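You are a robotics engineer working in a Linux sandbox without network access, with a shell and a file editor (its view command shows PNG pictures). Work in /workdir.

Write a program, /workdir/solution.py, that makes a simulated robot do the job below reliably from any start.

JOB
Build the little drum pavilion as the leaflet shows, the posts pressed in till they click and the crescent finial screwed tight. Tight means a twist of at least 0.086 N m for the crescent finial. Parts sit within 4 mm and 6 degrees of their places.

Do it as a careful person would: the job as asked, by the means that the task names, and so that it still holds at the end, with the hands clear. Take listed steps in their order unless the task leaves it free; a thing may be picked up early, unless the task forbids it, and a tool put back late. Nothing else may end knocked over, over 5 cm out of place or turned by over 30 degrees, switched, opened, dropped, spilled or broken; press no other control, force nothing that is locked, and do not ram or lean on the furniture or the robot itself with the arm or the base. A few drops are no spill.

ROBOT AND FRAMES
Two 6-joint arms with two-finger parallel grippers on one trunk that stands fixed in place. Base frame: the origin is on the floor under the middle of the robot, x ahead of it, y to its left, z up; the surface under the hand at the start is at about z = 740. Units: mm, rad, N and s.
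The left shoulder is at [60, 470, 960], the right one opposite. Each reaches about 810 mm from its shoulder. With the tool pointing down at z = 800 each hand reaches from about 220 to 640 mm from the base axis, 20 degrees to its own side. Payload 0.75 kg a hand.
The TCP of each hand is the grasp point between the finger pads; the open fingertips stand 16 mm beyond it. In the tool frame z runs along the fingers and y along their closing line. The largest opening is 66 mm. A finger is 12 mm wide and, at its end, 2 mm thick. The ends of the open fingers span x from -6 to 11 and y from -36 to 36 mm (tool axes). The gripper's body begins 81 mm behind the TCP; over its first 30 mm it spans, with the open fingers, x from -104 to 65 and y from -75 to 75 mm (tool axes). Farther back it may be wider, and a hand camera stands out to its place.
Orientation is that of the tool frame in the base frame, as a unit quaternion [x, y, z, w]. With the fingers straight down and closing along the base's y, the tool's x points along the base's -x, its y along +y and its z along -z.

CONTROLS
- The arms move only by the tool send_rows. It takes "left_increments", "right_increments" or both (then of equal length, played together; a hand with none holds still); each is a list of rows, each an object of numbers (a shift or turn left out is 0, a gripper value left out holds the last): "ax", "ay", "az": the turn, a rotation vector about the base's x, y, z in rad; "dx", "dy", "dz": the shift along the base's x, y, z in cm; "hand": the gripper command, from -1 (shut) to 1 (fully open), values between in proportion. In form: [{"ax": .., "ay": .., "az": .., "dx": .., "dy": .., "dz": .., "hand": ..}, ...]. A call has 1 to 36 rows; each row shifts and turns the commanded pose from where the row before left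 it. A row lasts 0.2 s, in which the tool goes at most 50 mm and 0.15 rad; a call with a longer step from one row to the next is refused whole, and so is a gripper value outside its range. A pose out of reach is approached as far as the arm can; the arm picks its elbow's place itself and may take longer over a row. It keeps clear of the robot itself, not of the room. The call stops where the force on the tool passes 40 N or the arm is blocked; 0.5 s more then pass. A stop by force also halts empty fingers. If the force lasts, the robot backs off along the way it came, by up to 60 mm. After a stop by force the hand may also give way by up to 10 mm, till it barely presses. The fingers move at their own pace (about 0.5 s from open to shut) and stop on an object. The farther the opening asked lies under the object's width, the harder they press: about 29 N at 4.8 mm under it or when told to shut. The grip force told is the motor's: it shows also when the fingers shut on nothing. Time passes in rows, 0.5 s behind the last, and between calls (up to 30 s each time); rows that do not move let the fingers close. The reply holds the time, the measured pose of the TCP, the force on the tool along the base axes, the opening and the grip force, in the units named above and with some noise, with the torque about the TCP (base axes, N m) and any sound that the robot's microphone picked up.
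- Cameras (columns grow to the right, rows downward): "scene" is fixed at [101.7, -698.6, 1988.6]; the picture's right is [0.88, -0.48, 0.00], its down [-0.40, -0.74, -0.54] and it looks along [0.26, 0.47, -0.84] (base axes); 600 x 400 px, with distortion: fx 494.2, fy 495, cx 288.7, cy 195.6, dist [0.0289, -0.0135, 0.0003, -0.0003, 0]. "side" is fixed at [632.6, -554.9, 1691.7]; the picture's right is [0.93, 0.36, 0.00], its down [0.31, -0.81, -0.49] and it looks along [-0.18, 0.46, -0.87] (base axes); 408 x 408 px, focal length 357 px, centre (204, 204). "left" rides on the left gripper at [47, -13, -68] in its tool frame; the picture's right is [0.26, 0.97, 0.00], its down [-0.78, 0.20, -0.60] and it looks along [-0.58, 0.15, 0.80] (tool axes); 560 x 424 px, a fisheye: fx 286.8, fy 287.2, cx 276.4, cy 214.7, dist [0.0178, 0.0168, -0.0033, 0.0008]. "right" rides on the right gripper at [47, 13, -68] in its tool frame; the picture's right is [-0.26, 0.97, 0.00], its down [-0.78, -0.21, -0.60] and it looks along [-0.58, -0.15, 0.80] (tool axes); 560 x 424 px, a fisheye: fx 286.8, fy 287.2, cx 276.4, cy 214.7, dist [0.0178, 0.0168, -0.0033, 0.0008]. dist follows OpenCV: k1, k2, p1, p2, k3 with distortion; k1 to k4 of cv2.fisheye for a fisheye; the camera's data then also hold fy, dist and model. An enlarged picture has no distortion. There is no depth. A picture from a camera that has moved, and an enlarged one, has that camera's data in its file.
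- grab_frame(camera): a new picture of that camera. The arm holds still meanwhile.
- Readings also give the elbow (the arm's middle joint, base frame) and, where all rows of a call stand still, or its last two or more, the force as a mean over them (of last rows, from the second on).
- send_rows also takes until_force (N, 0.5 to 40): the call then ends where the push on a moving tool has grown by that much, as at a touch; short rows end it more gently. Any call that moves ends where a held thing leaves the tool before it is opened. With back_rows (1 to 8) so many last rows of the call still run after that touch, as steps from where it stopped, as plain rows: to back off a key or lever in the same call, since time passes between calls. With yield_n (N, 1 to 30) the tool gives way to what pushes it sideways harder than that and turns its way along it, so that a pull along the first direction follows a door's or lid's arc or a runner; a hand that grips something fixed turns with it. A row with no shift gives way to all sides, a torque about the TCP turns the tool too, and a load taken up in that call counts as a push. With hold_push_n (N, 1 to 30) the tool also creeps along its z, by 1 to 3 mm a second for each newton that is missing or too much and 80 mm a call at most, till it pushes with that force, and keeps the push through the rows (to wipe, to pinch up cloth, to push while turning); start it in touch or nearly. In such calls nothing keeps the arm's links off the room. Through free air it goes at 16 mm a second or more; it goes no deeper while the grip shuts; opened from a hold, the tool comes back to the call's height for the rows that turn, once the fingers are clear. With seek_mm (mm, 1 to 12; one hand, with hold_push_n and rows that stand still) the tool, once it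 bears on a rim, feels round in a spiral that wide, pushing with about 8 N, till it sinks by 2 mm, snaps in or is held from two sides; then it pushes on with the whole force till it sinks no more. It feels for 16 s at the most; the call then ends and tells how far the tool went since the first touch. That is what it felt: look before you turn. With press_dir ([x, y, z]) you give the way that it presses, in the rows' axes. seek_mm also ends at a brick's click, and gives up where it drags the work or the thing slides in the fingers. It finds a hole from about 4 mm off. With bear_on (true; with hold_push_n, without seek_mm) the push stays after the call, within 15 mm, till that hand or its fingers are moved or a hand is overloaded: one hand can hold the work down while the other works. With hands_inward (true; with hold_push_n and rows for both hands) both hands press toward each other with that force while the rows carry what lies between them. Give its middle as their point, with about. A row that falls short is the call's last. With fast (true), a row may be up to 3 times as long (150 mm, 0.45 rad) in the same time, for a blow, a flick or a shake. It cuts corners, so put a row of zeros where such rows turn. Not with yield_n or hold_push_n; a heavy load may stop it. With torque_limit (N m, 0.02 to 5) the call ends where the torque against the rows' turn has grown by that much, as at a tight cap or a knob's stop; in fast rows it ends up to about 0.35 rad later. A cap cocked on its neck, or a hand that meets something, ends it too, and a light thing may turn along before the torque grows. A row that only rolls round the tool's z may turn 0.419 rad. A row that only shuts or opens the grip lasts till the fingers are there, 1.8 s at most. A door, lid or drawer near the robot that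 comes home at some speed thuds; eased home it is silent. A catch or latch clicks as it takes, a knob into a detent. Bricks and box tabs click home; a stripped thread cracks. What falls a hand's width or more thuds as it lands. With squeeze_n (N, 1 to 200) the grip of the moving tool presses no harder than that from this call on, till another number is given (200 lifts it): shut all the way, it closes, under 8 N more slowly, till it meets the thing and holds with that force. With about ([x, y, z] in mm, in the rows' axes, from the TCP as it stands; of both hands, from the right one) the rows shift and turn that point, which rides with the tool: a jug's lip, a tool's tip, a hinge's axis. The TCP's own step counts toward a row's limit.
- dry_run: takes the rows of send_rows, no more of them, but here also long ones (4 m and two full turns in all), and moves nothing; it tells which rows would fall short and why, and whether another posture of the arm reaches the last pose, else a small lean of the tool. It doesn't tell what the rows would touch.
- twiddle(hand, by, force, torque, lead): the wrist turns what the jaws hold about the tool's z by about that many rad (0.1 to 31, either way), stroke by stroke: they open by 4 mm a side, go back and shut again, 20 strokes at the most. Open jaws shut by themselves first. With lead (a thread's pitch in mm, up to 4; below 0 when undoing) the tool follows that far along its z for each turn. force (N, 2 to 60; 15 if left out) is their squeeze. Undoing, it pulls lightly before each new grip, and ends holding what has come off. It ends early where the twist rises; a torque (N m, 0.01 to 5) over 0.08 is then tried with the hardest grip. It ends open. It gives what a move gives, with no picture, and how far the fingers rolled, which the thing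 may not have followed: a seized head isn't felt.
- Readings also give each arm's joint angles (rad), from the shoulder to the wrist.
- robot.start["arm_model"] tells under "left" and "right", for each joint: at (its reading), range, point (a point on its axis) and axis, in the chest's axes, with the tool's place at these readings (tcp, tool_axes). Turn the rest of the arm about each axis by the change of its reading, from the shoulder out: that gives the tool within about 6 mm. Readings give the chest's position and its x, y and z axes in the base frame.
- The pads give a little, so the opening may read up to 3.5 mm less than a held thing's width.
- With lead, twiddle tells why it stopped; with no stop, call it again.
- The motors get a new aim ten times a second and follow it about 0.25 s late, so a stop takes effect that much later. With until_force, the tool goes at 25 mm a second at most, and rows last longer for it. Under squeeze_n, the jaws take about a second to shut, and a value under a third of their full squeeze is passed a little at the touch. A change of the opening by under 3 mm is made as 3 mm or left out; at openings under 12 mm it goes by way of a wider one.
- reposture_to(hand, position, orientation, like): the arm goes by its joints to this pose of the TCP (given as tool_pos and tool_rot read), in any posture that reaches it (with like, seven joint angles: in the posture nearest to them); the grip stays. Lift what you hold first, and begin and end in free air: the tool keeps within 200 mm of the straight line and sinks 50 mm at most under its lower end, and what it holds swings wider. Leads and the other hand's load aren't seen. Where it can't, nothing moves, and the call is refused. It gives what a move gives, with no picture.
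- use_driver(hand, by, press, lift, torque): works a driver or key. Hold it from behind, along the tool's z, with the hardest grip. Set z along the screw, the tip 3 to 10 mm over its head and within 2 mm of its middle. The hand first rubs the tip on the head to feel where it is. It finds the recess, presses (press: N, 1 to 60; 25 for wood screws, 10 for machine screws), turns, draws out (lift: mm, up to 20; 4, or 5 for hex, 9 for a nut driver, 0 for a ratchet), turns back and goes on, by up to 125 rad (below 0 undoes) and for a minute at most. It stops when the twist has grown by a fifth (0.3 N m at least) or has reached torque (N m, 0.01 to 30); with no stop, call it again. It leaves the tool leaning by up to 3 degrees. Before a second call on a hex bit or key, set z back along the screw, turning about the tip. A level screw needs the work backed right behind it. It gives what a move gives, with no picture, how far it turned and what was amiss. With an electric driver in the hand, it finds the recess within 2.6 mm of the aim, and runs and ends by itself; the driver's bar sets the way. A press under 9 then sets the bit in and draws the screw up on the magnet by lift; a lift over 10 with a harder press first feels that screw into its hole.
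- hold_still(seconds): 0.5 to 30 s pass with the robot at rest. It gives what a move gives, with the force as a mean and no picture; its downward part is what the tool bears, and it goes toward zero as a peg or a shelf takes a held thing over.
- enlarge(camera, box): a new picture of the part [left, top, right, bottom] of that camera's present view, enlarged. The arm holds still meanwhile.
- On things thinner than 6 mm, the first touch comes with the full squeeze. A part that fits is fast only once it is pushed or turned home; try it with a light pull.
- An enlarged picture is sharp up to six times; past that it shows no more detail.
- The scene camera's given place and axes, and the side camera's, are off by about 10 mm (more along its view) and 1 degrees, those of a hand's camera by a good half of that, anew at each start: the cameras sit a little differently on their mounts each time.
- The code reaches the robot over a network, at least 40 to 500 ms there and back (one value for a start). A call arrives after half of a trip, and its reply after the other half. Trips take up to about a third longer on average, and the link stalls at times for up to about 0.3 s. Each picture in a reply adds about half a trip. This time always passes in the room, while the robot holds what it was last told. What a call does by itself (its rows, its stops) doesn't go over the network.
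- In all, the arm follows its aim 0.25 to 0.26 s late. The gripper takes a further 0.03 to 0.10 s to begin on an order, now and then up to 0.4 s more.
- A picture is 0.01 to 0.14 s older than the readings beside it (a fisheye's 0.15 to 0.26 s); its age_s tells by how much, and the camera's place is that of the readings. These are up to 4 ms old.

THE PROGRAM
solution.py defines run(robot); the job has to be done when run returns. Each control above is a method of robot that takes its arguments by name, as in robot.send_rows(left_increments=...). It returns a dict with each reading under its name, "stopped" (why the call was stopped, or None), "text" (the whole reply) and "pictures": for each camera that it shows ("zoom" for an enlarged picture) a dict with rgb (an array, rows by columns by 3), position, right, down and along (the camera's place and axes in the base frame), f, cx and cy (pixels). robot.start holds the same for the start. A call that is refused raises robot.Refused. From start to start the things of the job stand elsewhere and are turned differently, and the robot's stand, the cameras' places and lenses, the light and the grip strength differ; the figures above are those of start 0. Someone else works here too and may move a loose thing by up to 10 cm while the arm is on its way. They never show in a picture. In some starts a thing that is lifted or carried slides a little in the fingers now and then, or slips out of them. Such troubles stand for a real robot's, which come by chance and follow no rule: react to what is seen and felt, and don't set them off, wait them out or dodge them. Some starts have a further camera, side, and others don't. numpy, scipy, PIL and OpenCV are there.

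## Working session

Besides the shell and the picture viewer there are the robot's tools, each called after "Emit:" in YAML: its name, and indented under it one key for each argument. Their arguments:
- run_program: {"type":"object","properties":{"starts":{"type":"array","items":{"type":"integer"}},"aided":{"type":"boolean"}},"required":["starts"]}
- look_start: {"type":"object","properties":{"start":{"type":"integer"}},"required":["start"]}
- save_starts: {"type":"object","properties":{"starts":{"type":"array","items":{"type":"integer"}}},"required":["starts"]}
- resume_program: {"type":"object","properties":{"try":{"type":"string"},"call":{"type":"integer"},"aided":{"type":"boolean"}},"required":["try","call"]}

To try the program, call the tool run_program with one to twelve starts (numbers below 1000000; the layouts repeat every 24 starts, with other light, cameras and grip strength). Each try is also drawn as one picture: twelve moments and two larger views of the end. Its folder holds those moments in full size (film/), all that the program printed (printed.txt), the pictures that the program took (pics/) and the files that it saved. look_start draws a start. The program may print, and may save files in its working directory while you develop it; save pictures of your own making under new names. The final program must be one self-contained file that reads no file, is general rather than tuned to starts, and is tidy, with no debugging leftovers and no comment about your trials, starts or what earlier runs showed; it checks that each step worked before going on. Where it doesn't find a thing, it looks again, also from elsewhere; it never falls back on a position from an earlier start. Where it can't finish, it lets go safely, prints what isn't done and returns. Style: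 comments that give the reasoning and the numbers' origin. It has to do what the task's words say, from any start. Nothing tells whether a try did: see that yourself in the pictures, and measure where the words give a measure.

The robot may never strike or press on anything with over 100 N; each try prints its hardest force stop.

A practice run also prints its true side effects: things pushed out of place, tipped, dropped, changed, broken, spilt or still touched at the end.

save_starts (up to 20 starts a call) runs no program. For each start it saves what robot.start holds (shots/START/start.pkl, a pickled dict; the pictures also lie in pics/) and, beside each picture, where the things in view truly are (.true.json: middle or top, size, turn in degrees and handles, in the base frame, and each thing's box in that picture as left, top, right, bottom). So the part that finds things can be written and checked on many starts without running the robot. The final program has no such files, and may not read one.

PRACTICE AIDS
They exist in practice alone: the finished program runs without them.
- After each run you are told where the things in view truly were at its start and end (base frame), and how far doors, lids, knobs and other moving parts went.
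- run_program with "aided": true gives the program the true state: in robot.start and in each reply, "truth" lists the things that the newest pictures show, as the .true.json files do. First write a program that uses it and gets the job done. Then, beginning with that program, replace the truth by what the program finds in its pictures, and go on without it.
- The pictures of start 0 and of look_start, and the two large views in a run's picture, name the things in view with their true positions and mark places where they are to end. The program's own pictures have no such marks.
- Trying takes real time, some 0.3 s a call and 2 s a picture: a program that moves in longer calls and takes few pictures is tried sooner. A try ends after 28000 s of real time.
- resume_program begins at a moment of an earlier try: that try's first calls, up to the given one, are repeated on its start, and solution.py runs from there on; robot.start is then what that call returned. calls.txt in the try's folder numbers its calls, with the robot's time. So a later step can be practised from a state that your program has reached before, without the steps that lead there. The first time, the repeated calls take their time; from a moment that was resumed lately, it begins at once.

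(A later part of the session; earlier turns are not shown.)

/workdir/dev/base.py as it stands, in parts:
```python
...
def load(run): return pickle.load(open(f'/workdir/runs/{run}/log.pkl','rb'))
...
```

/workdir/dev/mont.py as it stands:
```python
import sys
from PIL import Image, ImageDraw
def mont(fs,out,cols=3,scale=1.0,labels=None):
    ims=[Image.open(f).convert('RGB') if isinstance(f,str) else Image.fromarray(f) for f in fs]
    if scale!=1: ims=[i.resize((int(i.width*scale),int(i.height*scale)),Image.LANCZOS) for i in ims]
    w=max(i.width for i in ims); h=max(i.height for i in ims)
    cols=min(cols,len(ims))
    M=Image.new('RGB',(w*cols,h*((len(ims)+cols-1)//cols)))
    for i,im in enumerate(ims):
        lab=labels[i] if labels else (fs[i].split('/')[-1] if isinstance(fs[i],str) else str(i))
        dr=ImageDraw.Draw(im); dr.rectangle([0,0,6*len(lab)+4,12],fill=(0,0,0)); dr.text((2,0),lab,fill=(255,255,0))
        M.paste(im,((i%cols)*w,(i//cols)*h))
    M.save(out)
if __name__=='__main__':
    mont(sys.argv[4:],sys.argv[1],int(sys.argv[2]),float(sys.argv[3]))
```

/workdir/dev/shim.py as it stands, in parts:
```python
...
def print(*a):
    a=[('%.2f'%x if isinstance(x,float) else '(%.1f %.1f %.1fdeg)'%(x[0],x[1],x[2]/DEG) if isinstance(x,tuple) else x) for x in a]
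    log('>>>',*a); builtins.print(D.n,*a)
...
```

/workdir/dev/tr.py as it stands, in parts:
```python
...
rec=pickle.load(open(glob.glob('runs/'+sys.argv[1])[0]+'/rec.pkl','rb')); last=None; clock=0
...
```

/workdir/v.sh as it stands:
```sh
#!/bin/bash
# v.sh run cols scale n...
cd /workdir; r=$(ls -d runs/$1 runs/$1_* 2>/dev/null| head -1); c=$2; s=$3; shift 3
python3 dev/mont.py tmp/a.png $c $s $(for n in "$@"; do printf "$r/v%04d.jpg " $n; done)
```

View /workdir/tmp/a.png

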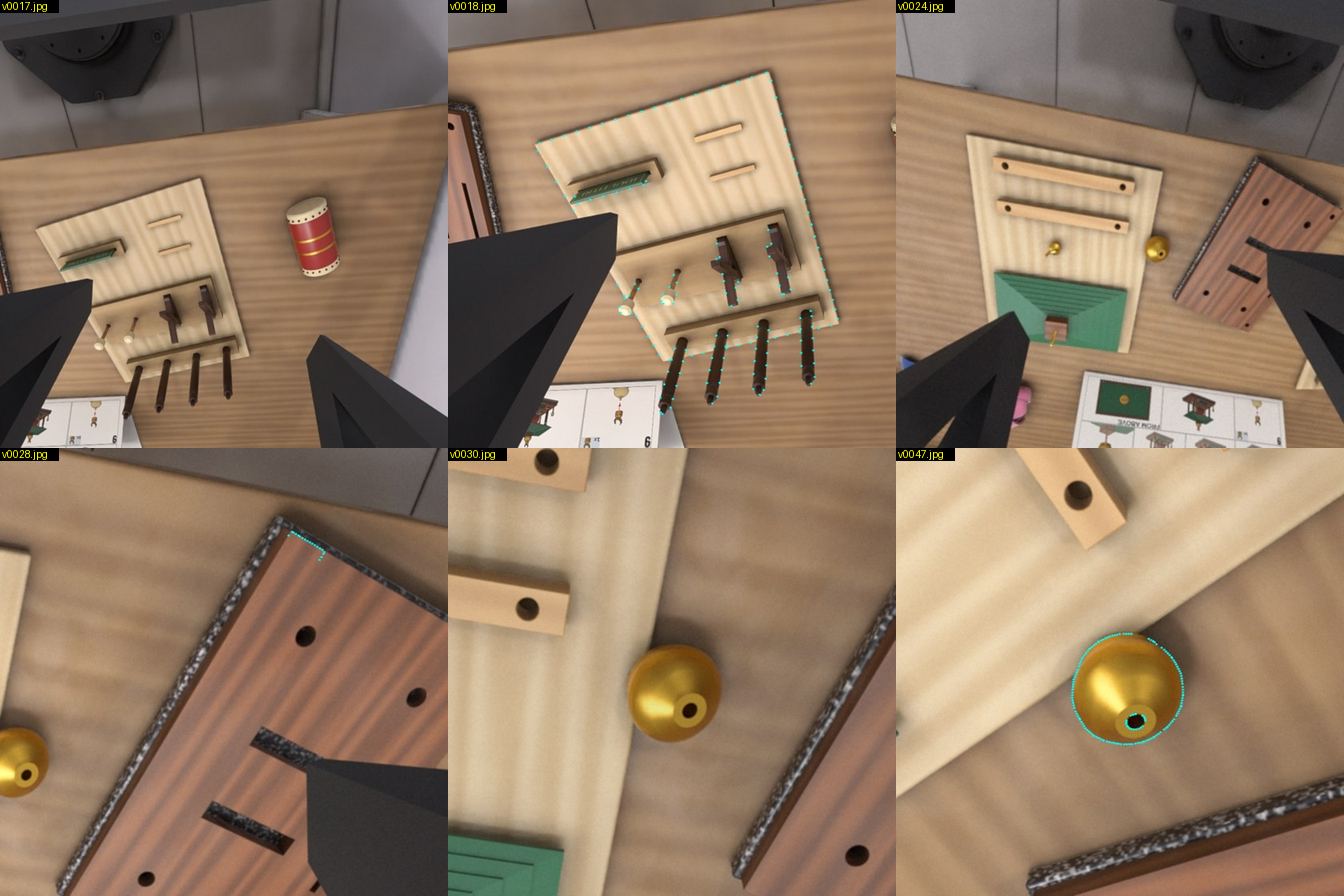

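```bash
cd /workdir && sed -n '477,775p' runs/028_start0/out.txt | grep -v '    err\| base ok' | cut -c1-170 | sed 's/true\[[^]]*\] y-\?[0-9]* //; s/err\[.*//; s/M \[[^]]*\]//' | head -150
```

```text
STEP put in a beater 351 t690
#352 t698 l anchor/grasp 0 p [348.8 104.7 827.5] F [ 0.1 -0.5  0.4]  o 11.8 0.1  
#353 t704 l go/grasp 24 p [476.8 179.1 916.7] F [-5.8  5.2 -0.5]  o 27.8 0.2  
  v354 l beater ok 0.92/197/3.3 d [-0.8  6.0  0.1  1.5  3.8  1.8] T12 
#355 t707 l move/grasp 6 p [495.7 165.6 865.9] F [-5.4  5.7 -0.2]  o 27.8 0.2  
  v356 l beater ok 0.95/243/2.7 d [-2.3  1.6  0.2 -1.6 -2.3 -0.6] T12 
#357 t710 l move/grasp 6 p [501.6 161.7 842.5] F [-6.4  5.2  0.5]  o 27.8 0.2  
  v358 l beater ok 0.93/128/2.0 d [-1.4  0.9 -0.2 -0.6 -1.7 -0.7] T12 
#359 t712 l move/grasp 5 p [508.1 163.9 821.6] F [-5.5  4.8 -0.3]  o 27.8 0.0  
  v360 l beater ok 0.99/140/0.9 d [-0.3  0.3 -0.1 -0.3 -0.6 -0.5] T12 
#361 t714 l move/grasp 2 p [508.7 163.8 821.3] F [-6.5  5.1  0.2]  o 27.8 0.0  
  v362 l beater ok 0.99/140/1.0 d [-0.2  0.3 -0.1 -0.5 -0.5 -0.4] T12 
#363 t715 l move/grasp 2 p [509.0 163.6 821.4] F [-6.5  5.3  1.1]  o 27.8 0.0  
#364 t716 l set_opening/grasp 1 p [509.0 163.5 821.4] F [-6.2  5.2  0.6]  o 12.5 28.4  
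#365 t719 l move/pick 8 p [508.5 163.5 845.6] F [ 3.1 -1.8 -2.4]  o 12.5 28.6  
  v366 l beater ok 1.00/238/0.8 d [-1.4  0.1  0.1 -0.9 -1.4 -0.3] T11 
#367 t726 r go/face 21 p [ 382.0 -232.5  850.7] F [1.3 0.3 1.8]  o 65.9 0.1  
#368 t732 l go/insert 20 p [333.2 -57.7 858.3] F [ 0.7 -0.7  2.0]  o 12.5 29.1  
  v369 l beater ok 0.99/173/0.6 d [-0.1  0.1  0.0 -0.1 -0.0 -0.0] T1 
  v370 r beater ok 0.94/186/1.0 d [-0.2  0.0  0.0 -0.0 -0.3 -0.6] T1 
      miss 2.3 13.9 [-0.4 -0.0  0.4 -0.1  2.3 13.9]
#371 t735 l move/line_up 5 p [331.3 -54.3 843.5] F [ 1.0 -2.1  1.4]  o 12.5 29.2  
  v372 l beater ok 0.99/199/0.4 d [ 0.0  0.0 -0.0 -0.0  0.0  0.0] T1 
  v373 r beater ok 0.88/194/1.1 d [-0.1 -0.1  0.0 -0.1 -0.3 -0.5] T1 
      miss 1.6 -1.0 [-0.3 -0.0  0.3 -0.9 -1.3 -1.0]
#374 t738 l move/line_up 3 p [331.5 -54.2 845.0] F [  4.9 -10.2  -2.4]  o 12.5 29.0  
  v375 l beater ok 0.99/199/0.5 d [ 0.1  0.0 -0.0 -0.0  0.0  0.0] T1 
  v376 r beater ok 0.93/203/0.7 d [-0.1 -0.1  0.0 -0.0 -0.2  0.1] T1 
      miss 1.6 0.9 [-0.0  0.1  0.2 -1.3 -0.9  0.9]
#377 t741 l move/line_up 3 p [330.7 -54.1 844.0] F [-4.8  9.0  1.0]  o 12.5 28.6  
  v378 l beater ok 0.99/199/0.5 d [ 0.0  0.0 -0.0 -0.1  0.0  0.0] T1 
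  v379 r beater ok 0.89/192/0.8 d [-0.1 -0.2  0.0 -0.1 -0.2 -0.0] T1 
      miss 2.3 -0.4 [-0.4  0.0  0.1 -0.6 -2.2 -0.4]
#380 t743 l move/line_up 3 p [333.3 -57.1 849.9] F [-1.1  1.9 -2.9]  o 12.5 28.9  
  v381 l beater ok 0.98/178/0.3 d [ 0.0  0.0 -0.0 -0.0  0.0 -0.0] T1 
  v382 r beater ok 0.92/194/0.4 d [-0.0 -0.1 -0.0  0.0 -0.1  0.1] T1 
      miss 3.3 5.9 [ 0.4  0.3  0.2 -1.3  3.0  5.9]
#383 t746 l move/line_up 3 p [330.4 -55.1 842.5] F [-1.9  1.7  2.3]  o 12.5 29.4  
  v384 l beater ok 1.00/201/0.5 d [ 0.0  0.0 -0.0 -0.0  0.0  0.0] T1 
  v385 r beater ok 0.89/200/0.9 d [-0.1 -0.1 -0.0 -0.1 -0.2 -0.3] T1 
      miss 1.6 -2.3 [-0.4 -0.1  0.2  0.4 -1.5 -2.3]
#386 t749 l enter/insert 6 p [332.2 -55.6 836.1] F [ 0.6 -2.8  2.1]  o 12.5 29.3  
      miss 1.3 10.7 [ 0.2  0.3  0.2 -1.0  0.8 10.7]
#387 t752 l settle/insert 7 p [333.0 -58.3 825.6] F [-1.9  2.3  5.0]  o 12.5 29.0  
  v388 l beater ok 0.99/149/2.0 d [-0.2  0.2 -0.1 -0.3 -0.4  0.1] T2 
  v389 r beater ok 0.98/172/1.7 d [-0.2 -0.0 -0.2  0.1 -0.2 -0.7] T3 
      miss 2.9 0.4 [-0.3  0.0 -0.4  0.5  2.9  0.4]
#390 t754 l set_opening/let_go 1 p [332.6 -58.5 823.9] F [ 0.4 -2.1  2.3]  o 28.5 0.0  
#391 t756 l move/let_go 9 p [327.9 -46.4 866.3] F [ 5.2 -9.9 -1.5]  o 28.5 0.0  
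  v392 l beater ok 0.94/193/1.2 d [ 1.1  0.1 -0.0 -0.3 -1.1  1.1] T1 
  v393 r beater ok 0.99/233/1.4 d [-0.9 -0.0 -0.3  0.0 -0.2 -0.8] T1 
STEP put in a beater 393 t756
#394 t766 l anchor/grasp 0 p [328.1 -45.8 868.0] F [ 0.4 -1.1  0.7]  o 28.5 0.1  
#395 t771 l go/grasp 17 p [494.9 230.2 919.0] F [ 0.8 -1.7  2.8]  o 28.5 0.1  
  v396 l beater ok 0.91/183/3.1 d [-2.4  4.8 -0.0  2.0  3.3  1.4] T12 
#397 t774 l move/grasp 6 p [506.7 214.2 866.5] F [-6.9  3.2  0.0]  o 28.5 0.1  
  v398 l beater ok 0.87/114/2.0 d [-1.2  1.4 -0.1 -0.8 -1.1 -0.3] T12 
#399 t776 l move/grasp 5 p [512.0 212.9 844.9] F [-6.6  4.3  0.7]  o 28.5 0.1  
  v400 l beater ok 0.87/120/0.8 d [-0.2  0.4 -0.1 -0.1 -0.2 -0.3] T12 
#401 t778 l move/grasp 5 p [514.4 211.3 822.4] F [-4.8  2.7  1.2]  o 28.5 0.0  
  v402 l beater ok 0.97/140/1.2 d [-0.4  0.5 -0.0 -0.5 -0.8 -0.3] T12 
#403 t780 l move/grasp 3 p [513.7 211.6 821.0] F [-6.9  4.3  0.3]  o 28.5 0.0  
  v404 l beater ok 0.99/143/0.8 d [-0.2  0.3  0.0 -0.3 -0.4 -0.1] T12 
#405 t782 l set_opening/grasp 1 p [513.5 211.7 821.1] F [-6.5  4.7  1.8]  o 12.5 29.2  
#406 t784 l move/pick 7 p [512.4 210.6 844.7] F [ 0.2 -0.4 -4.3]  o 12.5 29.0  
  v407 l beater ok 0.88/201/0.7 d [ 1.0 -0.4 -0.0 -0.4  0.7  0.5] T11 
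#408 t788 r go/face 10 p [328.6 -82.2 910.9] F [ 5.0  3.7 -1.9]  o 65.9 0.0  
#409 t792 l go/insert 11 p [350.3 138.0 858.5] F [0.8 0.5 2.7]  o 12.5 28.6  
  v410 l beater ok 0.92/166/0.5 d [ 0.1  0.0  0.1  0.0  0.0 -0.0] T5 
  v411 r beater ok 0.30/52/1.8 0.96/155/1.6 d [-4.9  3.2 -0.2 -3.9 -5.1 -1.5] T5 
      miss 6.8 14.0 [-5.0  3.1 -0.0 -4.2 -5.3 14.0]
#412 t796 l move/line_up 9 p [349.1 137.2 844.9] F [ 4.8 -4.7 -2.7]  o 12.5 29.2  
  v413 l beater ok 0.92/178/2.2 d [ 0.4 -1.2  0.3  1.8  0.7  0.8] T2 
  v414 r beater ok 0.95/176/1.0 d [-0.1  0.0 -0.3 -0.4 -0.2  0.0] T2 
      miss 3.7 1.5 [ 0.4 -1.4  0.2  3.6  0.8  1.5]
#415 t798 l move/line_up 4 p [349.7 139.9 842.6] F [-2.6  3.3  0.4]  o 12.5 28.7  
  v416 l beater ok 0.97/191/1.6 d [ 0.4 -0.1  0.3  0.1  0.4  0.0] T0 
  v417 r beater ok 0.89/164/1.3 d [-0.3  0.0 -0.1 -0.3 -0.4  0.3] T0 
      miss 0.9 -0.5 [ 0.2 -0.1  0.3 -0.9 -0.0 -0.5]
#418 t802 l enter/insert 7 p [350.1 138.5 834.3] F [ 0.9 -0.5  2.8]  o 12.5 29.0  
      miss 1.5 9.8 [ 0.4 -0.1  0.0  0.5  1.4  9.8]
#419 t804 l settle/insert 7 p [350.5 136.7 825.1] F [-1.5  2.1  6.4]  o 12.5 28.8  
  v420 l beater ok 0.98/163/2.9 d [-0.2  0.4  0.3 -0.7 -0.3  0.2] T2 
  v421 r beater ok 0.88/112/3.2 d [-1.0  0.2  0.3 -0.6 -1.2  0.2] T2 
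      miss 1.2 1.1 [-1.0  0.6  0.6  1.1  0.5  1.1]
#422 t807 l set_opening/let_go 1 p [349.9 136.3 822.0] F [-0.8  1.7  0.9]  o 27.5 0.0  
#423 t809 l move/let_go 9 p [344.1 142.4 867.2] F [ 1.6 -3.1 -3.0]  o 27.5 0.0  
  v424 l beater ok 0.98/239/2.1 d [-3.8 -1.6  0.3  0.1  1.2  0.4] T8 
  v425 r beater ok 0.96/194/2.9 d [-3.0  0.9  0.0 -0.9 -2.5 -1.4] T8 
>>> put in a beater: the beater sits askew
#426 t820 l anchor/grasp 0 p [344.6 141.4 869.3] F [ 0.1  0.3 -0.5]  o 27.5 0.0  
#427 t823 l go/grasp 8 p [355.9 143.8 923.9] F [-3.5  3.9 -0.7]  o 27.5 0.1  
  v428 l beater ok 0.99/179/0.8 d [-0.1 -0.1  0.1 -0.0 -0.4  0.5] T8 
#429 t826 l move/grasp 6 p [359.9 135.9 872.3] F [ 1.0 -1.0  1.7]  o 27.5 0.1  
  v430 l beater ok 0.97/238/0.3 d [ 0.0  0.0  0.1 -0.2  0.1  0.2] T8 
#431 t828 l move/grasp 4 p [358.4 134.9 849.1] F [0.8 0.6 1.7]  o 27.5 0.1  
  v432 l beater ok 0.99/131/0.3 d [-0.0 -0.1  0.0 -0.0 -0.1 -0.0] T8 
#433 t830 l move/grasp 4 p [358.5 133.9 828.8] F [ 1.4 -1.1  2.0]  o 27.5 0.1  
  v434 l beater ok 1.00/140/0.3 d [-0.0 -0.0  0.1 -0.1 -0.3 -0.1] T8 
#435 t832 l move/grasp 3 p [359.2 133.1 827.9] F [ 4.8 -5.5 -1.6]  o 27.5 0.0  
  v436 l beater ok 0.98/137/0.4 d [-0.0 -0.1  0.0  0.3  0.1 -0.1] T8 
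#437 t834 l move/grasp 3 p [359.0 133.1 828.0] F [ 2.4 -2.5 -1.7]  o 27.5 0.1  
#438 t835 l set_opening/grasp 1 p [358.3 133.5 827.4] F [ 4.3 -5.0  1.0]  o 12.5 28.3  
#439 t837 l move/pick 8 p [356.2 135.7 848.9] F [-0.1 -0.3 -3.3]  o 12.5 28.8  
  v440 l beater ok 0.97/213/1.5 d [ 2.9 -1.1  0.1  1.4  3.2 -0.1] T6 
#441 t841 l go/insert 6 p [350.8 137.5 860.6] F [ 5.4 -6.4 -1.8]  o 12.5 29.1  
  v442 l beater ok 0.98/182/0.2 d [ 0.0  0.0  0.2  0.0  0.0 -0.0] T1 
  v443 r beater ok 0.90/152/2.2 d [-0.2  0.1  0.2 -0.3 -0.5  0.3] T1 
      miss 1.0 15.5 [-0.2  0.1  0.2 -1.0 -0.1 15.5]
#444 t844 l move/line_up 7 p [350.8 136.5 845.4] F [ 1.4 -0.5  2.7]  o 12.5 28.6  
  v445 l beater ok 1.00/197/0.7 d [ 0.1 -0.0  0.2  0.0  0.2 -0.0] T1 
  v446 r beater ok 0.90/166/2.2 d [-0.3  0.1  0.2 -0.3 -0.6  0.3] T1 
      miss 0.9 0.2 [-0.2 -0.1  0.5  0.8  0.4  0.2]
#447 t847 l enter/insert 5 p [350.0 137.2 835.5] F [ 0.1 -0.6  1.9]  o 12.5 29.2  
      miss 0.6 8.8 [-0.1 -0.2  0.2  0.3 -0.6  8.8]
#448 t850 l settle/insert 7 p [353.8 133.8 827.3] F [-0.9  0.6  7.1]  o 12.5 29.2  
  v449 l beater ok 0.92/144/3.1 d [-0.2  0.5  0.1 -0.8 -0.4  0.3] T5 
  v450 r beater ok 0.38/51/1.9 0.98/121/1.3 d [-4.0  2.1 -0.1 -2.5 -4.2 -1.2] T5 
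      miss 0.4 -0.0 [-4.0  2.2  0.2 -0.4 -0.1 -0.0]
#451 t852 l set_opening/let_go 1 p [352.9 134.6 823.5] F [-1.4  2.1  1.7]  o 27.5 0.0  
#452 t854 l move/let_go 9 p [349.2 139.6 867.2] F [ 0.6 -1.7 -4.5]  o 27.5 0.1  
  v453 l beater ok 0.99/234/0.6 d [ 0.1 -0.2  0.1  0.5  0.2  1.0] T5 
  v454 r beater ok 0.95/188/0.6 d [-0.4  0.2  0.0 -0.3 -0.3 -0.5] T5 
>>> put in a beater: the beater sits askew
#455 t866 l anchor/grasp 0 p [350.5 138.1 870.5] F [ 2.1 -2.5  0.6]  o 27.5 0.0  
#456 t869 l go/grasp 7 p [346.8 142.3 924.5] F [ 0.3 -0.4 -3.3]  o 27.5 0.0  
  v457 l beater ok 0.99/175/0.7 d [-0.0 -0.1  0.1  0.3 -0.2  0.6] T5 
#458 t871 l move/grasp 6 p [350.7 135.4 872.1] F [0.6 0.4 1.8]  o 27.5 0.0  
  v459 l beater ok 0.99/244/0.6 d [ 0.0  0.1  0.5 -0.3 -0.2  0.4] T5 
#460 t874 l move/grasp 5 p [352.4 134.0 848.8] F [ 0.2 -0.1  2.0]  o 27.5 0.1  
  v461 l beater ok 0.98/131/0.4 d [ 0.0  0.0  0.3 -0.1 -0.2  0.1] T5 
#462 t876 l move/grasp 4 p [353.7 133.3 824.9] F [-0.4  0.4  2.1]  o 27.5 0.1  
  v463 l beater ok 1.00/142/0.6 d [ 0.0 -0.0  0.4 -0.2 -0.4  0.2] T5 
#464 t878 l move/grasp 3 p [354.5 134.2 824.4] F [ 3.2 -3.4 -3.0]  o 27.5 0.0  
  v465 l beater ok 0.99/141/0.4 d [ 0.0 -0.0  0.0 -0.1 -0.3 -0.1] T5 
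#466 t879 l move/grasp 2 p [354.8 134.0 825.5] F [ 4.0 -4.3 -2.6]  o 27.5 0.1  
#467 t880 l set_opening/grasp 1 p [354.5 133.4 826.6] F [ 5.3 -5.3  0.7]  o 12.5 29.8  
#468 t883 l move/pick 8 p [354.0 133.3 851.0] F [ 1.0 -1.2 -5.3]  o 12.5 28.3  
  v469 l beater ok 0.97/218/0.8 d [ 1.1 -0.7 -0.0  0.5  1.5  0.6] T4 
#470 t886 l go/insert 6 p [351.6 136.8 860.1] F [ 4.8 -5.3 -1.8]  o 12.5 29.6  
  v471 l beater ok 0.96/173/0.5 d [ 0.1  0.0  0.1 -0.1 -0.0  0.1] T1 
  v472 r beater ok 0.91/150/2.4 d [-0.2  0.1  0.3 -0.3 -0.6  0.2] T1 
      miss 1.3 16.3 [-0.1  0.2  0.2 -0.3  1.2 16.3]
#473 t890 l move/line_up 6 p [350.6 137.8 845.1] F [ 0.9 -0.5  2.8]  o 12.5 29.7  
  v474 l beater ok 0.99/199/0.8 d [ 0.2 -0.0  0.1  0.0  0.2 -0.0] T1 
  v475 r beater ok 0.94/169/1.9 d [-0.3  0.1  0.2 -0.2 -0.5  0.2] T1 
      miss 1.0 1.5 [-0.1  0.2  0.2 -1.0 -0.1  1.5]
#476 t893 l enter/insert 7 p [349.9 136.8 833.7] F [ 2.7 -0.8  1.9]  o 12.5 28.5  
      miss 0.9 8.5 [ 0.0 -0.1 -0.3  0.9 -0.3  8.5]
#477 t895 l settle/insert 7 p [353.8 133.9 825.9] F [-0.9  1.1  7.3]  o 12.5 29.3  
```

```bash
cd /workdir && cat dev/t3.py dev/tr.py dev/tilt.py; python3 - <<'E'
import pickle
r=pickle.load(open('runs/028_start0/rec.pkl','rb'))
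for n,k,v in r[::-1]:
    if isinstance(v,dict) and v.get('truth'):
        print([t for t in v['truth'] if 'beater' in t['name'] or 'base' in t['name']]); break
E
```

```text
def trial(robot):
    b=begin(robot); of=lambda k:[t for t in b.things if t.kind is k]; base=b.base
    t=of(BEATER)[0]; local=at(98,-60,-14); b.put(t,local)
    points = apply(base.pose@local, circle(12, 16, sides=6) + [(0, 0, 34)])
    out=[]
    for mode in 'ABCDABCD':
        off=inv(base.pose@local)@t.pose; head=apply(off,(0,0,64.5))
        A=b.arms; b.arms=A[:1]; arm,grip=b.choose_grip(t,base.pose@local); b.arms=A
        tool=base.pose@local@at(*head[:2],0,yaw_of(off))@grip
        arm.relax(); b.go(arm,tool@at(z=-STANDOFF),BEATER.opening); arm.follow(arm.line(tool,8)); arm.set_opening(0)
        t.hang_on(arm); arm.held=t; b.belief.loosen(t.where,t.slack()*2)
        seat=lambda:base.pose@local@at(yaw=yaw_of(off))
        def to(shift,tilt,z): arm.follow(arm.line(b.tool_for(arm,base.pose@local@frame(np.array((-.707,.707,0))*tilt*DEG,(shift*.707,shift*.707,z))@at(yaw=yaw_of(off))),2.5))
        b.watch(arm,[base],points); to(0,0,4); b.watch(arm,[base],points)
        if mode=='A': to(0,0,-.5)
        if mode=='B': to(3.5,0,3); to(3.5,0,-2)
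        if mode=='C': to(3,-2,3); to(3,-2,-3); to(2.5,1,-3)
        if mode=='D': to(0,0,-3)
        b.watch(arm,[base],points)
        rel=lambda:(lambda o:'foot%s lean%s'%(o[:3,3],o[:2,2]/DEG))(inv(base.pose@local)@t.pose)
        s=rel(); b.let_go(arm,base); b.belief.loosen(t.where,spread((4,4,0),.3))
        for eye in (arm,b.other(arm)):
            p=eye.snap(np.vstack([points,apply(t.pose,t.shape.corners)])); b.match(eye,p,base); b.match(eye,p,t)
        print(mode,s,'->',rel(),true_of(t).split('T')[1][:2])
import pickle,sys,glob
rec=pickle.load(open(glob.glob('runs/'+sys.argv[1])[0]+'/rec.pkl','rb')); last=None; clock=0
for i,(n,k,r) in enumerate(rec):
    if isinstance(r,str): continue
    clock=r.get('clock',clock)
    c=[(t['centre'],t['yaw'],t['tilt']) for t in r.get('truth') or () if sys.argv[2] in t['name']]
    if r.get('pictures') and c and c!=last: print(i,clock,c); last=c
import pickle,sys,glob
for run in sorted(glob.glob('runs/'+sys.argv[1])):
  rec=pickle.load(open(run+'/rec.pkl','rb')); last=None; clock=0; print(run,end=': ')
  for i,(n,k,r) in enumerate(rec):
    if isinstance(r,str): continue
    clock=r.get('clock',clock)
    c=[t['tilt'] for t in sorted(r.get('truth') or (),key=lambda t:t['centre'][1]) if sys.argv[2] in t['name']]
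    if r.get('pictures') and len(c)==int(sys.argv[3]) and c!=last: print('#%d t%d'%(i,clock),c,end='; '); last=c
  print()
[{'name': 'drum stand base', 'centre': [397.0, 29.0, 753.0], 'size': [226.0, 150.0, 26.0], 'yaw': -96.0, 'tilt': 0, 'foot_top_z': [740.0, 766.0]}, {'name': 'drum beater', 'centre': [350.0, 129.0, 789.0], 'size': [14.0, 14.0, 74.0], 'yaw': -127.0, 'tilt': 10, 'foot_top_z': [751.0, 827.0]}, {'name': 'drum beater', 'centre': [328.0, -63.0, 789.0], 'size': [14.0, 14.0, 74.0], 'yaw': -141.0, 'tilt': 0, 'foot_top_z': [752.0, 826.0]}]
```

```bash
cd /workdir && for r in 014 015 016 017; do for d in runs/${r}_*; do echo $d; cut -c1-150 $d/printed.txt | head -12; done; done; python3 dev/tilt.py '028*' beater 2 | cut -c1-900
```

```text
runs/014_start2
15 rep [ 2.1  1.3 -0.5 -0.1  0.0 -0.4] [2.62, 2.01, 2.7, 0.59, 0.45, 0.75] 1.05
28 rows [ 0.0 -0.2 -0.2 -0.6  0.0 -0.4] [1.89, 2.63, 1.41, 0.53, 0.53, 0.42] 1.35
38 [-0.2 -0.9 -0.6 -0.6 -0.3  1.0] [1.64, 2.35, 4.68, 0.45, 0.46, 0.29]
38 clock: 44.1
left_tool_pos: [408.2, -18.1, 900.9]
left_tool_rot: [0.36, 0.917, -0.064, 0.161]
left_force: [0.0, -0.5, 1.2]
left_moment: [0.08, 0.1, 0.0]
left_opening: 66.0
left_gripper_force: 0.1
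left_joint angles: [0.976, 0.702, 0.0, 1.077, -0.089, 1.025, 0.258]
left_elbow: [194.0, 271.8, 1150.9]
runs/015_start8
137 plaque lowered True (1.1 0.5 0.4deg)
141 plaque left (1.2 -0.0 0.2deg)
166 beater lowered True (1.4 0.3 1.5deg)
170 beater left (1.1 0.7 3.4deg)
192 beater lowered True (0.6 0.2 2.0deg)
196 beater left (0.2 0.2 4.5deg)
216 post lowered True (0.6 1.2 0.2deg)
221 post pressed 9 (0.2 0.1 0.2deg)
225 post left (0.4 0.3 0.1deg)
244 post lowered True (1.0 1.4 0.2deg)
248 post pressed 6 (0.1 0.3 0.4deg)
252 post left (0.3 0.4 0.2deg)
runs/016_start2
28 base [  0.0   0.0 -88.2 365.8  62.1 766.0]
50 beater lowered True (0.8 0.3 1.4deg)
54 beater left (0.8 0.4 3.3deg)
56 ne 811, in send | File "solution.py", line 852, in relax | File "solution.py", line 792, in reposture | File "solution.py", line 1248, in call | Fi
runs/016_start4
28 base [ -0.0   0.0 -28.0 447.9  28.8 766.0]
42 base [ -0.0  -0.0 -88.3 360.4  41.2 766.0]
68 beater lowered True (0.4 0.5 1.5deg)
72 beater left (1.2 0.8 5.1deg)
75 raceback (most recent call last): | File "solution.py", line 1288, in run | File "solution.py", line 1378, in trial | File "solution.py", line 975,
runs/016_start8
28 base [ -0.0  -0.0 -91.1 355.6  -2.7 766.0]
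50 beater lowered True (1.2 0.3 1.4deg)
54 beater left (1.1 0.2 0.2deg)
57 raceback (most recent call last): | File "solution.py", line 1288, in run | File "solution.py", line 1378, in trial | File "solution.py", line 975,
runs/017_start2
28 base [  0.0   0.0 -88.7 368.2  63.5 766.0]
48 beater lowered True (1.2 0.3 1.7deg)
52 beater left (0.7 0.5 0.3deg)
68 A foot[-0.0  0.9  0.2] lean[-0.1 -0.3] -> foot[-0.0  0.9  0.2] lean[-0.3 -0.1] 0 
85 B foot[1.8 1.7 0.2] lean[0.6 0.4] -> foot[0.6 0.6 0.3] lean[1.8 1.9] 3 
103 C foot[1.6 1.3 0.2] lean[1.0 1.2] -> foot[0.7 0.6 0.3] lean[1.9 1.9] 3 
119 D foot[0.9 0.0 0.1] lean[ 0.3 -0.1] -> foot[ 0.3 -0.1  0.3] lean[3.4 0.9] 4 
135 A foot[ 0.4 -0.2  0.2] lean[ 0.1 -0.3] -> foot[-0.0 -0.3  0.3] lean[-3.0  0.7] 3 
152 B foot[1.9 1.5 0.2] lean[0.8 0.1] -> foot[0.7 0.8 0.4] lean[2.0 0.2] 2 
170 C foot[2.0 1.6 0.3] lean[0.7 1.2] -> foot[0.8 0.6 0.3] lean[1.5 2.1] 3 
186 D foot[0.7 0.2 0.2] lean[ 0.1 -0.4] -> foot[0.5 0.2 0.3] lean[-0.1 -0.2] 0 
runs/017_start8
17 the base isn't where it was
36 base [  0.0  -0.0 -90.8 352.5  -2.1 766.0]
61 beater lowered True (1.7 0.5 1.8deg)
65 beater left (1.6 0.8 7.5deg)
81 A foot[-0.6 -0.8  0.2] lean[ 0.3 -0.5] -> foot[-0.1  0.1  0.4] lean[ 0.5 -3.3] 3 
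98 B foot[3.3 1.8 0.3] lean[0.1 0.2] -> foot[3.4 1.5 0.3] lean[-0.0  0.2] 3 
116 C foot[2.0 1.4 0.3] lean[1.1 1.1] -> foot[1.1 0.7 0.4] lean[2.0 1.7] 3 
132 D foot[1.6 0.5 0.2] lean[-0.4 -0.1] -> foot[1.5 1.3 0.5] lean[-3.7 -7.8] 8 
148 A foot[1.3 0.9 0.2] lean[0.1 0.5] -> foot[0.6 0.6 0.3] lean[1.8 1.0] 2 
165 B foot[2.0 1.4 0.3] lean[0.7 0.4] -> foot[1.2 0.9 0.4] lean[1.7 0.2] 2 
183 C foot[2.5 1.4 0.3] lean[0.5 0.8] -> foot[2.0 1.0 0.3] lean[0.9 1.2] 3 
199 D foot[ 0.3 -0.4  0.2] lean[-0.1 -0.6] -> foot[-0.2  0.3  0.4] lean[ 7.0 -3.9] 8 
runs/028_start0: #0 t0 [0, 0]; #81 t151 [5, 6]; #95 t175 [12, 12]; #366 t718 [11, 12]; #369 t732 [1, 12]; #388 t751 [2, 12]; #389 t751 [3, 12]; #392 t756 [1, 12]; #407 t784 [1, 11]; #410 t791 [1, 5]; #413 t795 [1, 2]; #416 t798 [1, 0]; #420 t804 [0, 2]; #424 t809 [0, 8]; #440 t837 [0, 6]; #442 t840 [0, 1]; #449 t849 [0, 5]; #469 t882 [0, 4]; #471 t886 [0, 1]; #478 t895 [0, 5]; #482 t900 [0, 7]; #495 t925 [0, 5]; #497 t929 [0, 1]; #503 t934 [0, 0]; #507 t940 [0, 4]; #569 t1066 [0, 5]; #737 t1369 [0, 6]; #803 t1488 [0, 7]; #829 t1524 [0, 8]; #850 t1557 [0, 9]; #909 t1650 [0, 10]; 
runs/028_start15: #0 t0 [0, 0]; #218 t316 [1, 0]; #226 t326 [4, 0]; #247 t363 [5, 0]; #250 t371 [1, 0]; #253 t373 [0, 0]; #257 t377 [1, 0]; #261 t382 [0, 0]; #277 t412 [0, 1]; #288 t423 [0, 4]; #663 t1037 [0, 5]; #699 t1105 [0, 6]; #717 t1136 [0, 7]; #735 t1169 [0, 8]; #744 t1186 [0, 9]; #789 t1269 [0, 10]; 
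runs/028_start18: #0 t0 [0, 0]; #200 t283 [1, 0]; #216 t308 [3, 0]; #220 t312 [8, 0]; #236 t342 [9, 0]; #239 t350 [1, 0]; #250 t362 [7, 0]; #265 t386 [1, 0]; #279 t399 [7, 0]; #296 t425 [0, 0]; #299 t427 [1, 0]; #303 t432 [0, 0]; #307 t437 [7, 0]; #323 t461 [6, 0]; #325 t465 [1, 0]; #328 t467 [0, 0]; #334 t471 [1, 0]; #337 t473 [0, 0]; #361 t507 [0, 1]; #367 t519 [0, 0]; #377 t527 [0, 1]; #381 t532 [0, 6]; #396 t556 [0, 1]; #399 t558 [0, 0]; #412 t569 [0, 3]; #474 t669 [0, 4]; #809 t1213 [0, 5]; #845 t1266 [0, 6]; #854 t1281 [0, 7]; #872 t1308 [0, 8]; #890 t1334 [0, 9]; #926 t1391 [0, 10]; #962 t1444 [0, 11]; 
runs/028_start7: #0 t0 [0, 0]; #280 t468 [5, 0]; #283 t472 [1, 0]; #286 t475 [2, 0]; #292 t488 [4, 0]; #312 t521 [4, 1]; #328 t543 [4, 5]; #347 t576 [4, 1]; #350 t579 [4, 3]; #353 t582 [4, 0]; #357 t588 [4, 1]; #361 t593 [5, 10]; #376 t621 [5, 1]; #379 t625 [5, 2]; #382 t628 [5, 0]; #386 t634 [5, 2]; #390 t639 [5, 9]; #403 t663 [5, 8]; #405 t667 [5, 1]; #408 t671 [5, 0]; #412 t676 [5, 3]; #416 t681 [5, 4]; #452 t741 [6, 5]; #484 t801 [7, 5]; #510 t850 [7, 6]; #511 t850 [8, 6]; #542 t920 [9, 7]; #663 t1117 [10, 7]; #752 t1271 [10, 8]; #806 t1360 [10, 9]; #851 t1436 [10, 10]; 
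```

```bash
cd /workdir && cat > L.sh <<'E'
#!/bin/bash
# L.sh run from to [extra filter]
cd /workdir; sed -n "$2,$3p" runs/$1/out.txt | grep -v "    err${4:+\|$4}" | sed 's/true\[[^]]*\] y-\?[0-9]* //; s/ err\[.*//; s/M \[[^]]*\] //; s/  */ /g' | cut -c1-${W:-150}
E
chmod +x L.sh; ./L.sh 028_start0 1235 1330 'roof ok'
```

```text
STEP put in a dome 771 t1424
#772 t1431 r anchor/grasp 0 p [395.7 8.3 986.6] F [ 1.0 1.3 -0.4] o 54.4 0.0 
#773 t1437 r go/grasp 20 p [ 426.3 -258.7 861.3] F [0.7 0.7 2.7] o 54.4 0.1 
 v774 r dome ok 0.96/233/0.7 d [ 0.4 0.1 -1.9 -0.1 0.2 1.3] T19
#775 t1440 r move/grasp 5 p [ 426.5 -249.0 808.6] F [1.1 0.9 2.3] o 54.4 0.0 
 v776 r dome ok 0.94/135/0.3 d [-0.1 0.0 0.1 -0.1 -0.3 0.3] T19
#777 t1442 r move/grasp 5 p [ 426.4 -246.0 786.6] F [-3.0 -2.0 2.7] o 54.4 0.0 
 v778 r dome ok 0.88/136/0.2 d [-0.0 0.1 0.1 -0.2 -0.2 -0.0] T19
#779 t1444 r move/grasp 4 p [ 426.5 -242.0 764.4] F [-4.9 -3.1 1.5] o 54.4 0.1 
 v780 r dome ok 0.83/202/0.2 0.82/202/0.2 d [ 0.0 0.0 0.1 -0.0 -0.2 0.1] T19
#781 t1446 r move/grasp 3 p [ 427.3 -241.3 764.4] F [-3.1 -1.3 2.6] o 54.4 0.0 
 v782 r dome ok 0.81/130/0.2 0.81/131/0.2 d [ 0.0 -0.0 0.0 0.1 0.1 0.0] T19
#783 t1448 r move/grasp 3 p [ 429.4 -240.1 764.3] F [-4.0 -1.6 1.9] o 54.4 0.0 
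#784 t1450 r set_opening/grasp 1 p [ 429.6 -239.8 764.3] F [-2.3 -1.8 1.8] o 34.6 29.4 
#785 t1453 r move/pick 11 p [ 426.7 -242.0 806.9] F [-0.8 0.0 -5.0] o 34.6 29.5 
 v786 r dome ok 0.56/144/2.1 0.74/98/3.1 d [ 0.4 -5.3 -0.3 3.3 1.0 1.4] T20
#787 t1458 l go/face 10 p [ 394.5 195.3 1063.6] F [-5.7 1.9 -2.5] o 65.9 0.0 
#788 t1465 r go/insert 19 p [ 395.5 25.3 1011.5] F [-8.4 -8.9 -3.9] o 34.6 29.2 
 v789 l dome ok 0.86/114/0.9 d [ 0.2 -0.2 0.1 -0.0 -0.7 -0.4] T1
 v790 r dome ok 0.77/147/0.6 0.79/151/0.3 d [-0.1 -0.0 -0.3 -0.0 0.1 -0.0] T1
 miss 1.5 15.0 [ 0.3 -0.4 0.1 -1.4 0.4 15.0]
#791 t1468 r move/line_up 6 p [397.0 26.7 998.5] F [2.2 1.3 2.3] o 34.6 29.2 
 v792 l dome ok 0.80/117/0.8 0.80/117/0.4 d [ 0.0 0.0 0.1 0.2 -0.6 -0.1] T1
 v793 r dome ok 0.74/145/0.6 0.74/144/0.2 d [-0.1 -0.0 -0.1 -0.0 0.1 -0.0] T1
 miss 1.7 1.6 [ 0.1 -0.3 -0.2 0.2 1.7 1.6]
#794 t1472 r move/line_up 3 p [396.1 25.4 997.8] F [ 3.3 3.4 -2.2] o 34.6 29.5 
 v795 l dome ok 0.79/117/0.5 0.78/117/0.3 d [-0.0 0.0 0.1 -0.1 -0.4 -0.0] T1
 v796 r dome ok 0.74/150/0.5 0.76/150/0.2 d [-0.1 -0.0 -0.1 0.0 0.1 0.0] T1
 miss 1.1 1.8 [-0.1 -0.3 0.3 -0.8 0.7 1.8]
#797 t1476 r enter/insert 7 p [396.0 26.6 990.6] F [9.1 8.7 1.6] o 34.6 28.9 
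 miss 1.5 34.4 [ 0.0 -0.2 0.2 -0.9 1.2 34.4]
#798 t1479 r enter/insert 14 p [397.1 24.5 985.5] F [ 4.5 4.7 -0.9] o 34.6 28.9 
 miss 1.0 29.3 [-0.1 -0.1 0.0 0.5 -0.9 29.3]
#799 t1483 r settle/insert 15 p [397.1 25.6 956.5] F [1.2 0.8 1.9] o 34.6 29.3 
 v800 l dome NO 0.33/26/2.1 0.53/31/1.5 d [ 0.0 0.0 0.0 0.0 0.0 -0.0] T1
 v801 r dome NO 0.38/43/1.2 0.55/54/1.2 d [-0.0 -0.0 -0.0 0.0 0.0 0.0] T1
 miss 1.0 -0.2 [-0.0 -0.3 -0.2 1.0 0.3 -0.2]
#802 t1488 r move/insert 13 p [398.0 25.1 996.4] F [-8.5 -8.9 -3.9] o 34.6 29.3 
 v803 l dome ok 0.73/106/0.8 0.74/108/0.5 d [-0.1 -0.0 0.0 -0.5 -0.5 -0.2] T1
 v804 r dome ok 0.75/153/0.5 0.73/147/0.2 d [-0.1 -0.0 -0.1 0.0 0.1 0.0] T1
 miss 0.9 -0.2 [-0.3 -0.3 -0.4 0.8 0.5 -0.2]
#805 t1491 r move/line_up 3 p [396.0 24.2 996.8] F [ 3.6 4.9 -2.1] o 34.6 29.1 
 v806 l dome ok 0.77/111/0.6 0.80/114/0.3 d [ 0.0 -0.0 0.0 0.1 -0.4 0.1] T0
 v807 r dome ok 0.73/149/0.4 0.72/147/0.2 d [-0.1 -0.0 -0.1 0.0 0.0 0.0] T0
 miss 1.1 0.7 [-0.3 0.1 0.1 -1.0 -0.5 0.7]
#808 t1495 r move/line_up 3 p [397.0 24.9 999.7] F [-2.6 -4.1 -4.5] o 34.6 28.9 
 v809 l dome ok 0.69/100/0.7 0.71/100/0.4 d [ 0.1 -0.0 0.0 0.1 -0.5 -0.1] T1
 v810 r dome ok 0.74/148/0.5 0.76/152/0.3 d [-0.1 -0.0 -0.0 0.0 0.0 0.0] T1
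 miss 0.5 3.7 [ 0.1 -0.3 0.1 0.1 0.5 3.7]
#811 t1498 r move/line_up 3 p [398.2 26.1 996.1] F [-2.7 -3.2 0.4] o 34.6 28.9 
 v812 l dome ok 0.75/112/0.6 0.74/111/0.4 d [ 0.0 -0.0 -0.0 0.2 -0.3 -0.3] T1
 v813 r dome ok 0.72/145/0.4 0.74/145/0.2 d [-0.1 -0.0 -0.0 -0.0 0.0 -0.0] T1
 miss 2.0 -0.7 [ 0.0 -0.3 0.1 1.2 1.6 -0.7]
#814 t1501 r move/line_up 3 p [397.8 26.0 995.4] F [3.0 3.0 2.0] o 34.6 28.8 
 v815 l dome ok 0.75/112/0.8 0.75/113/0.6 d [-0.0 0.0 0.0 0.4 -0.3 -0.4] T1
 v816 r dome ok 0.74/147/0.4 0.75/150/0.3 d [-0.1 -0.0 -0.0 0.0 0.0 -0.0] T1
 miss 1.7 -1.6 [-0.1 -0.3 0.1 1.0 1.4 -1.6]
#817 t1505 r enter/insert 6 p [396.2 24.8 988.3] F [ 8.0 10.7 2.4] o 34.6 29.2 
 miss 0.8 32.1 [ 0.0 -0.0 -0.1 -0.7 -0.4 32.1]
#818 t1509 r settle/insert 16 p [396.7 25.4 955.8] F [1.1 0.7 3.2] o 34.6 28.6 
 v819 l dome NO 0.35/28/1.9 0.50/30/0.6 d [ 0.0 -0.0 -0.0 0.0 -0.0 -0.0] T1
```

```bash
cd /workdir && ./v.sh 028_start0 3 0.8 780 786 795 796 800 801
```

```text
(no output)
```

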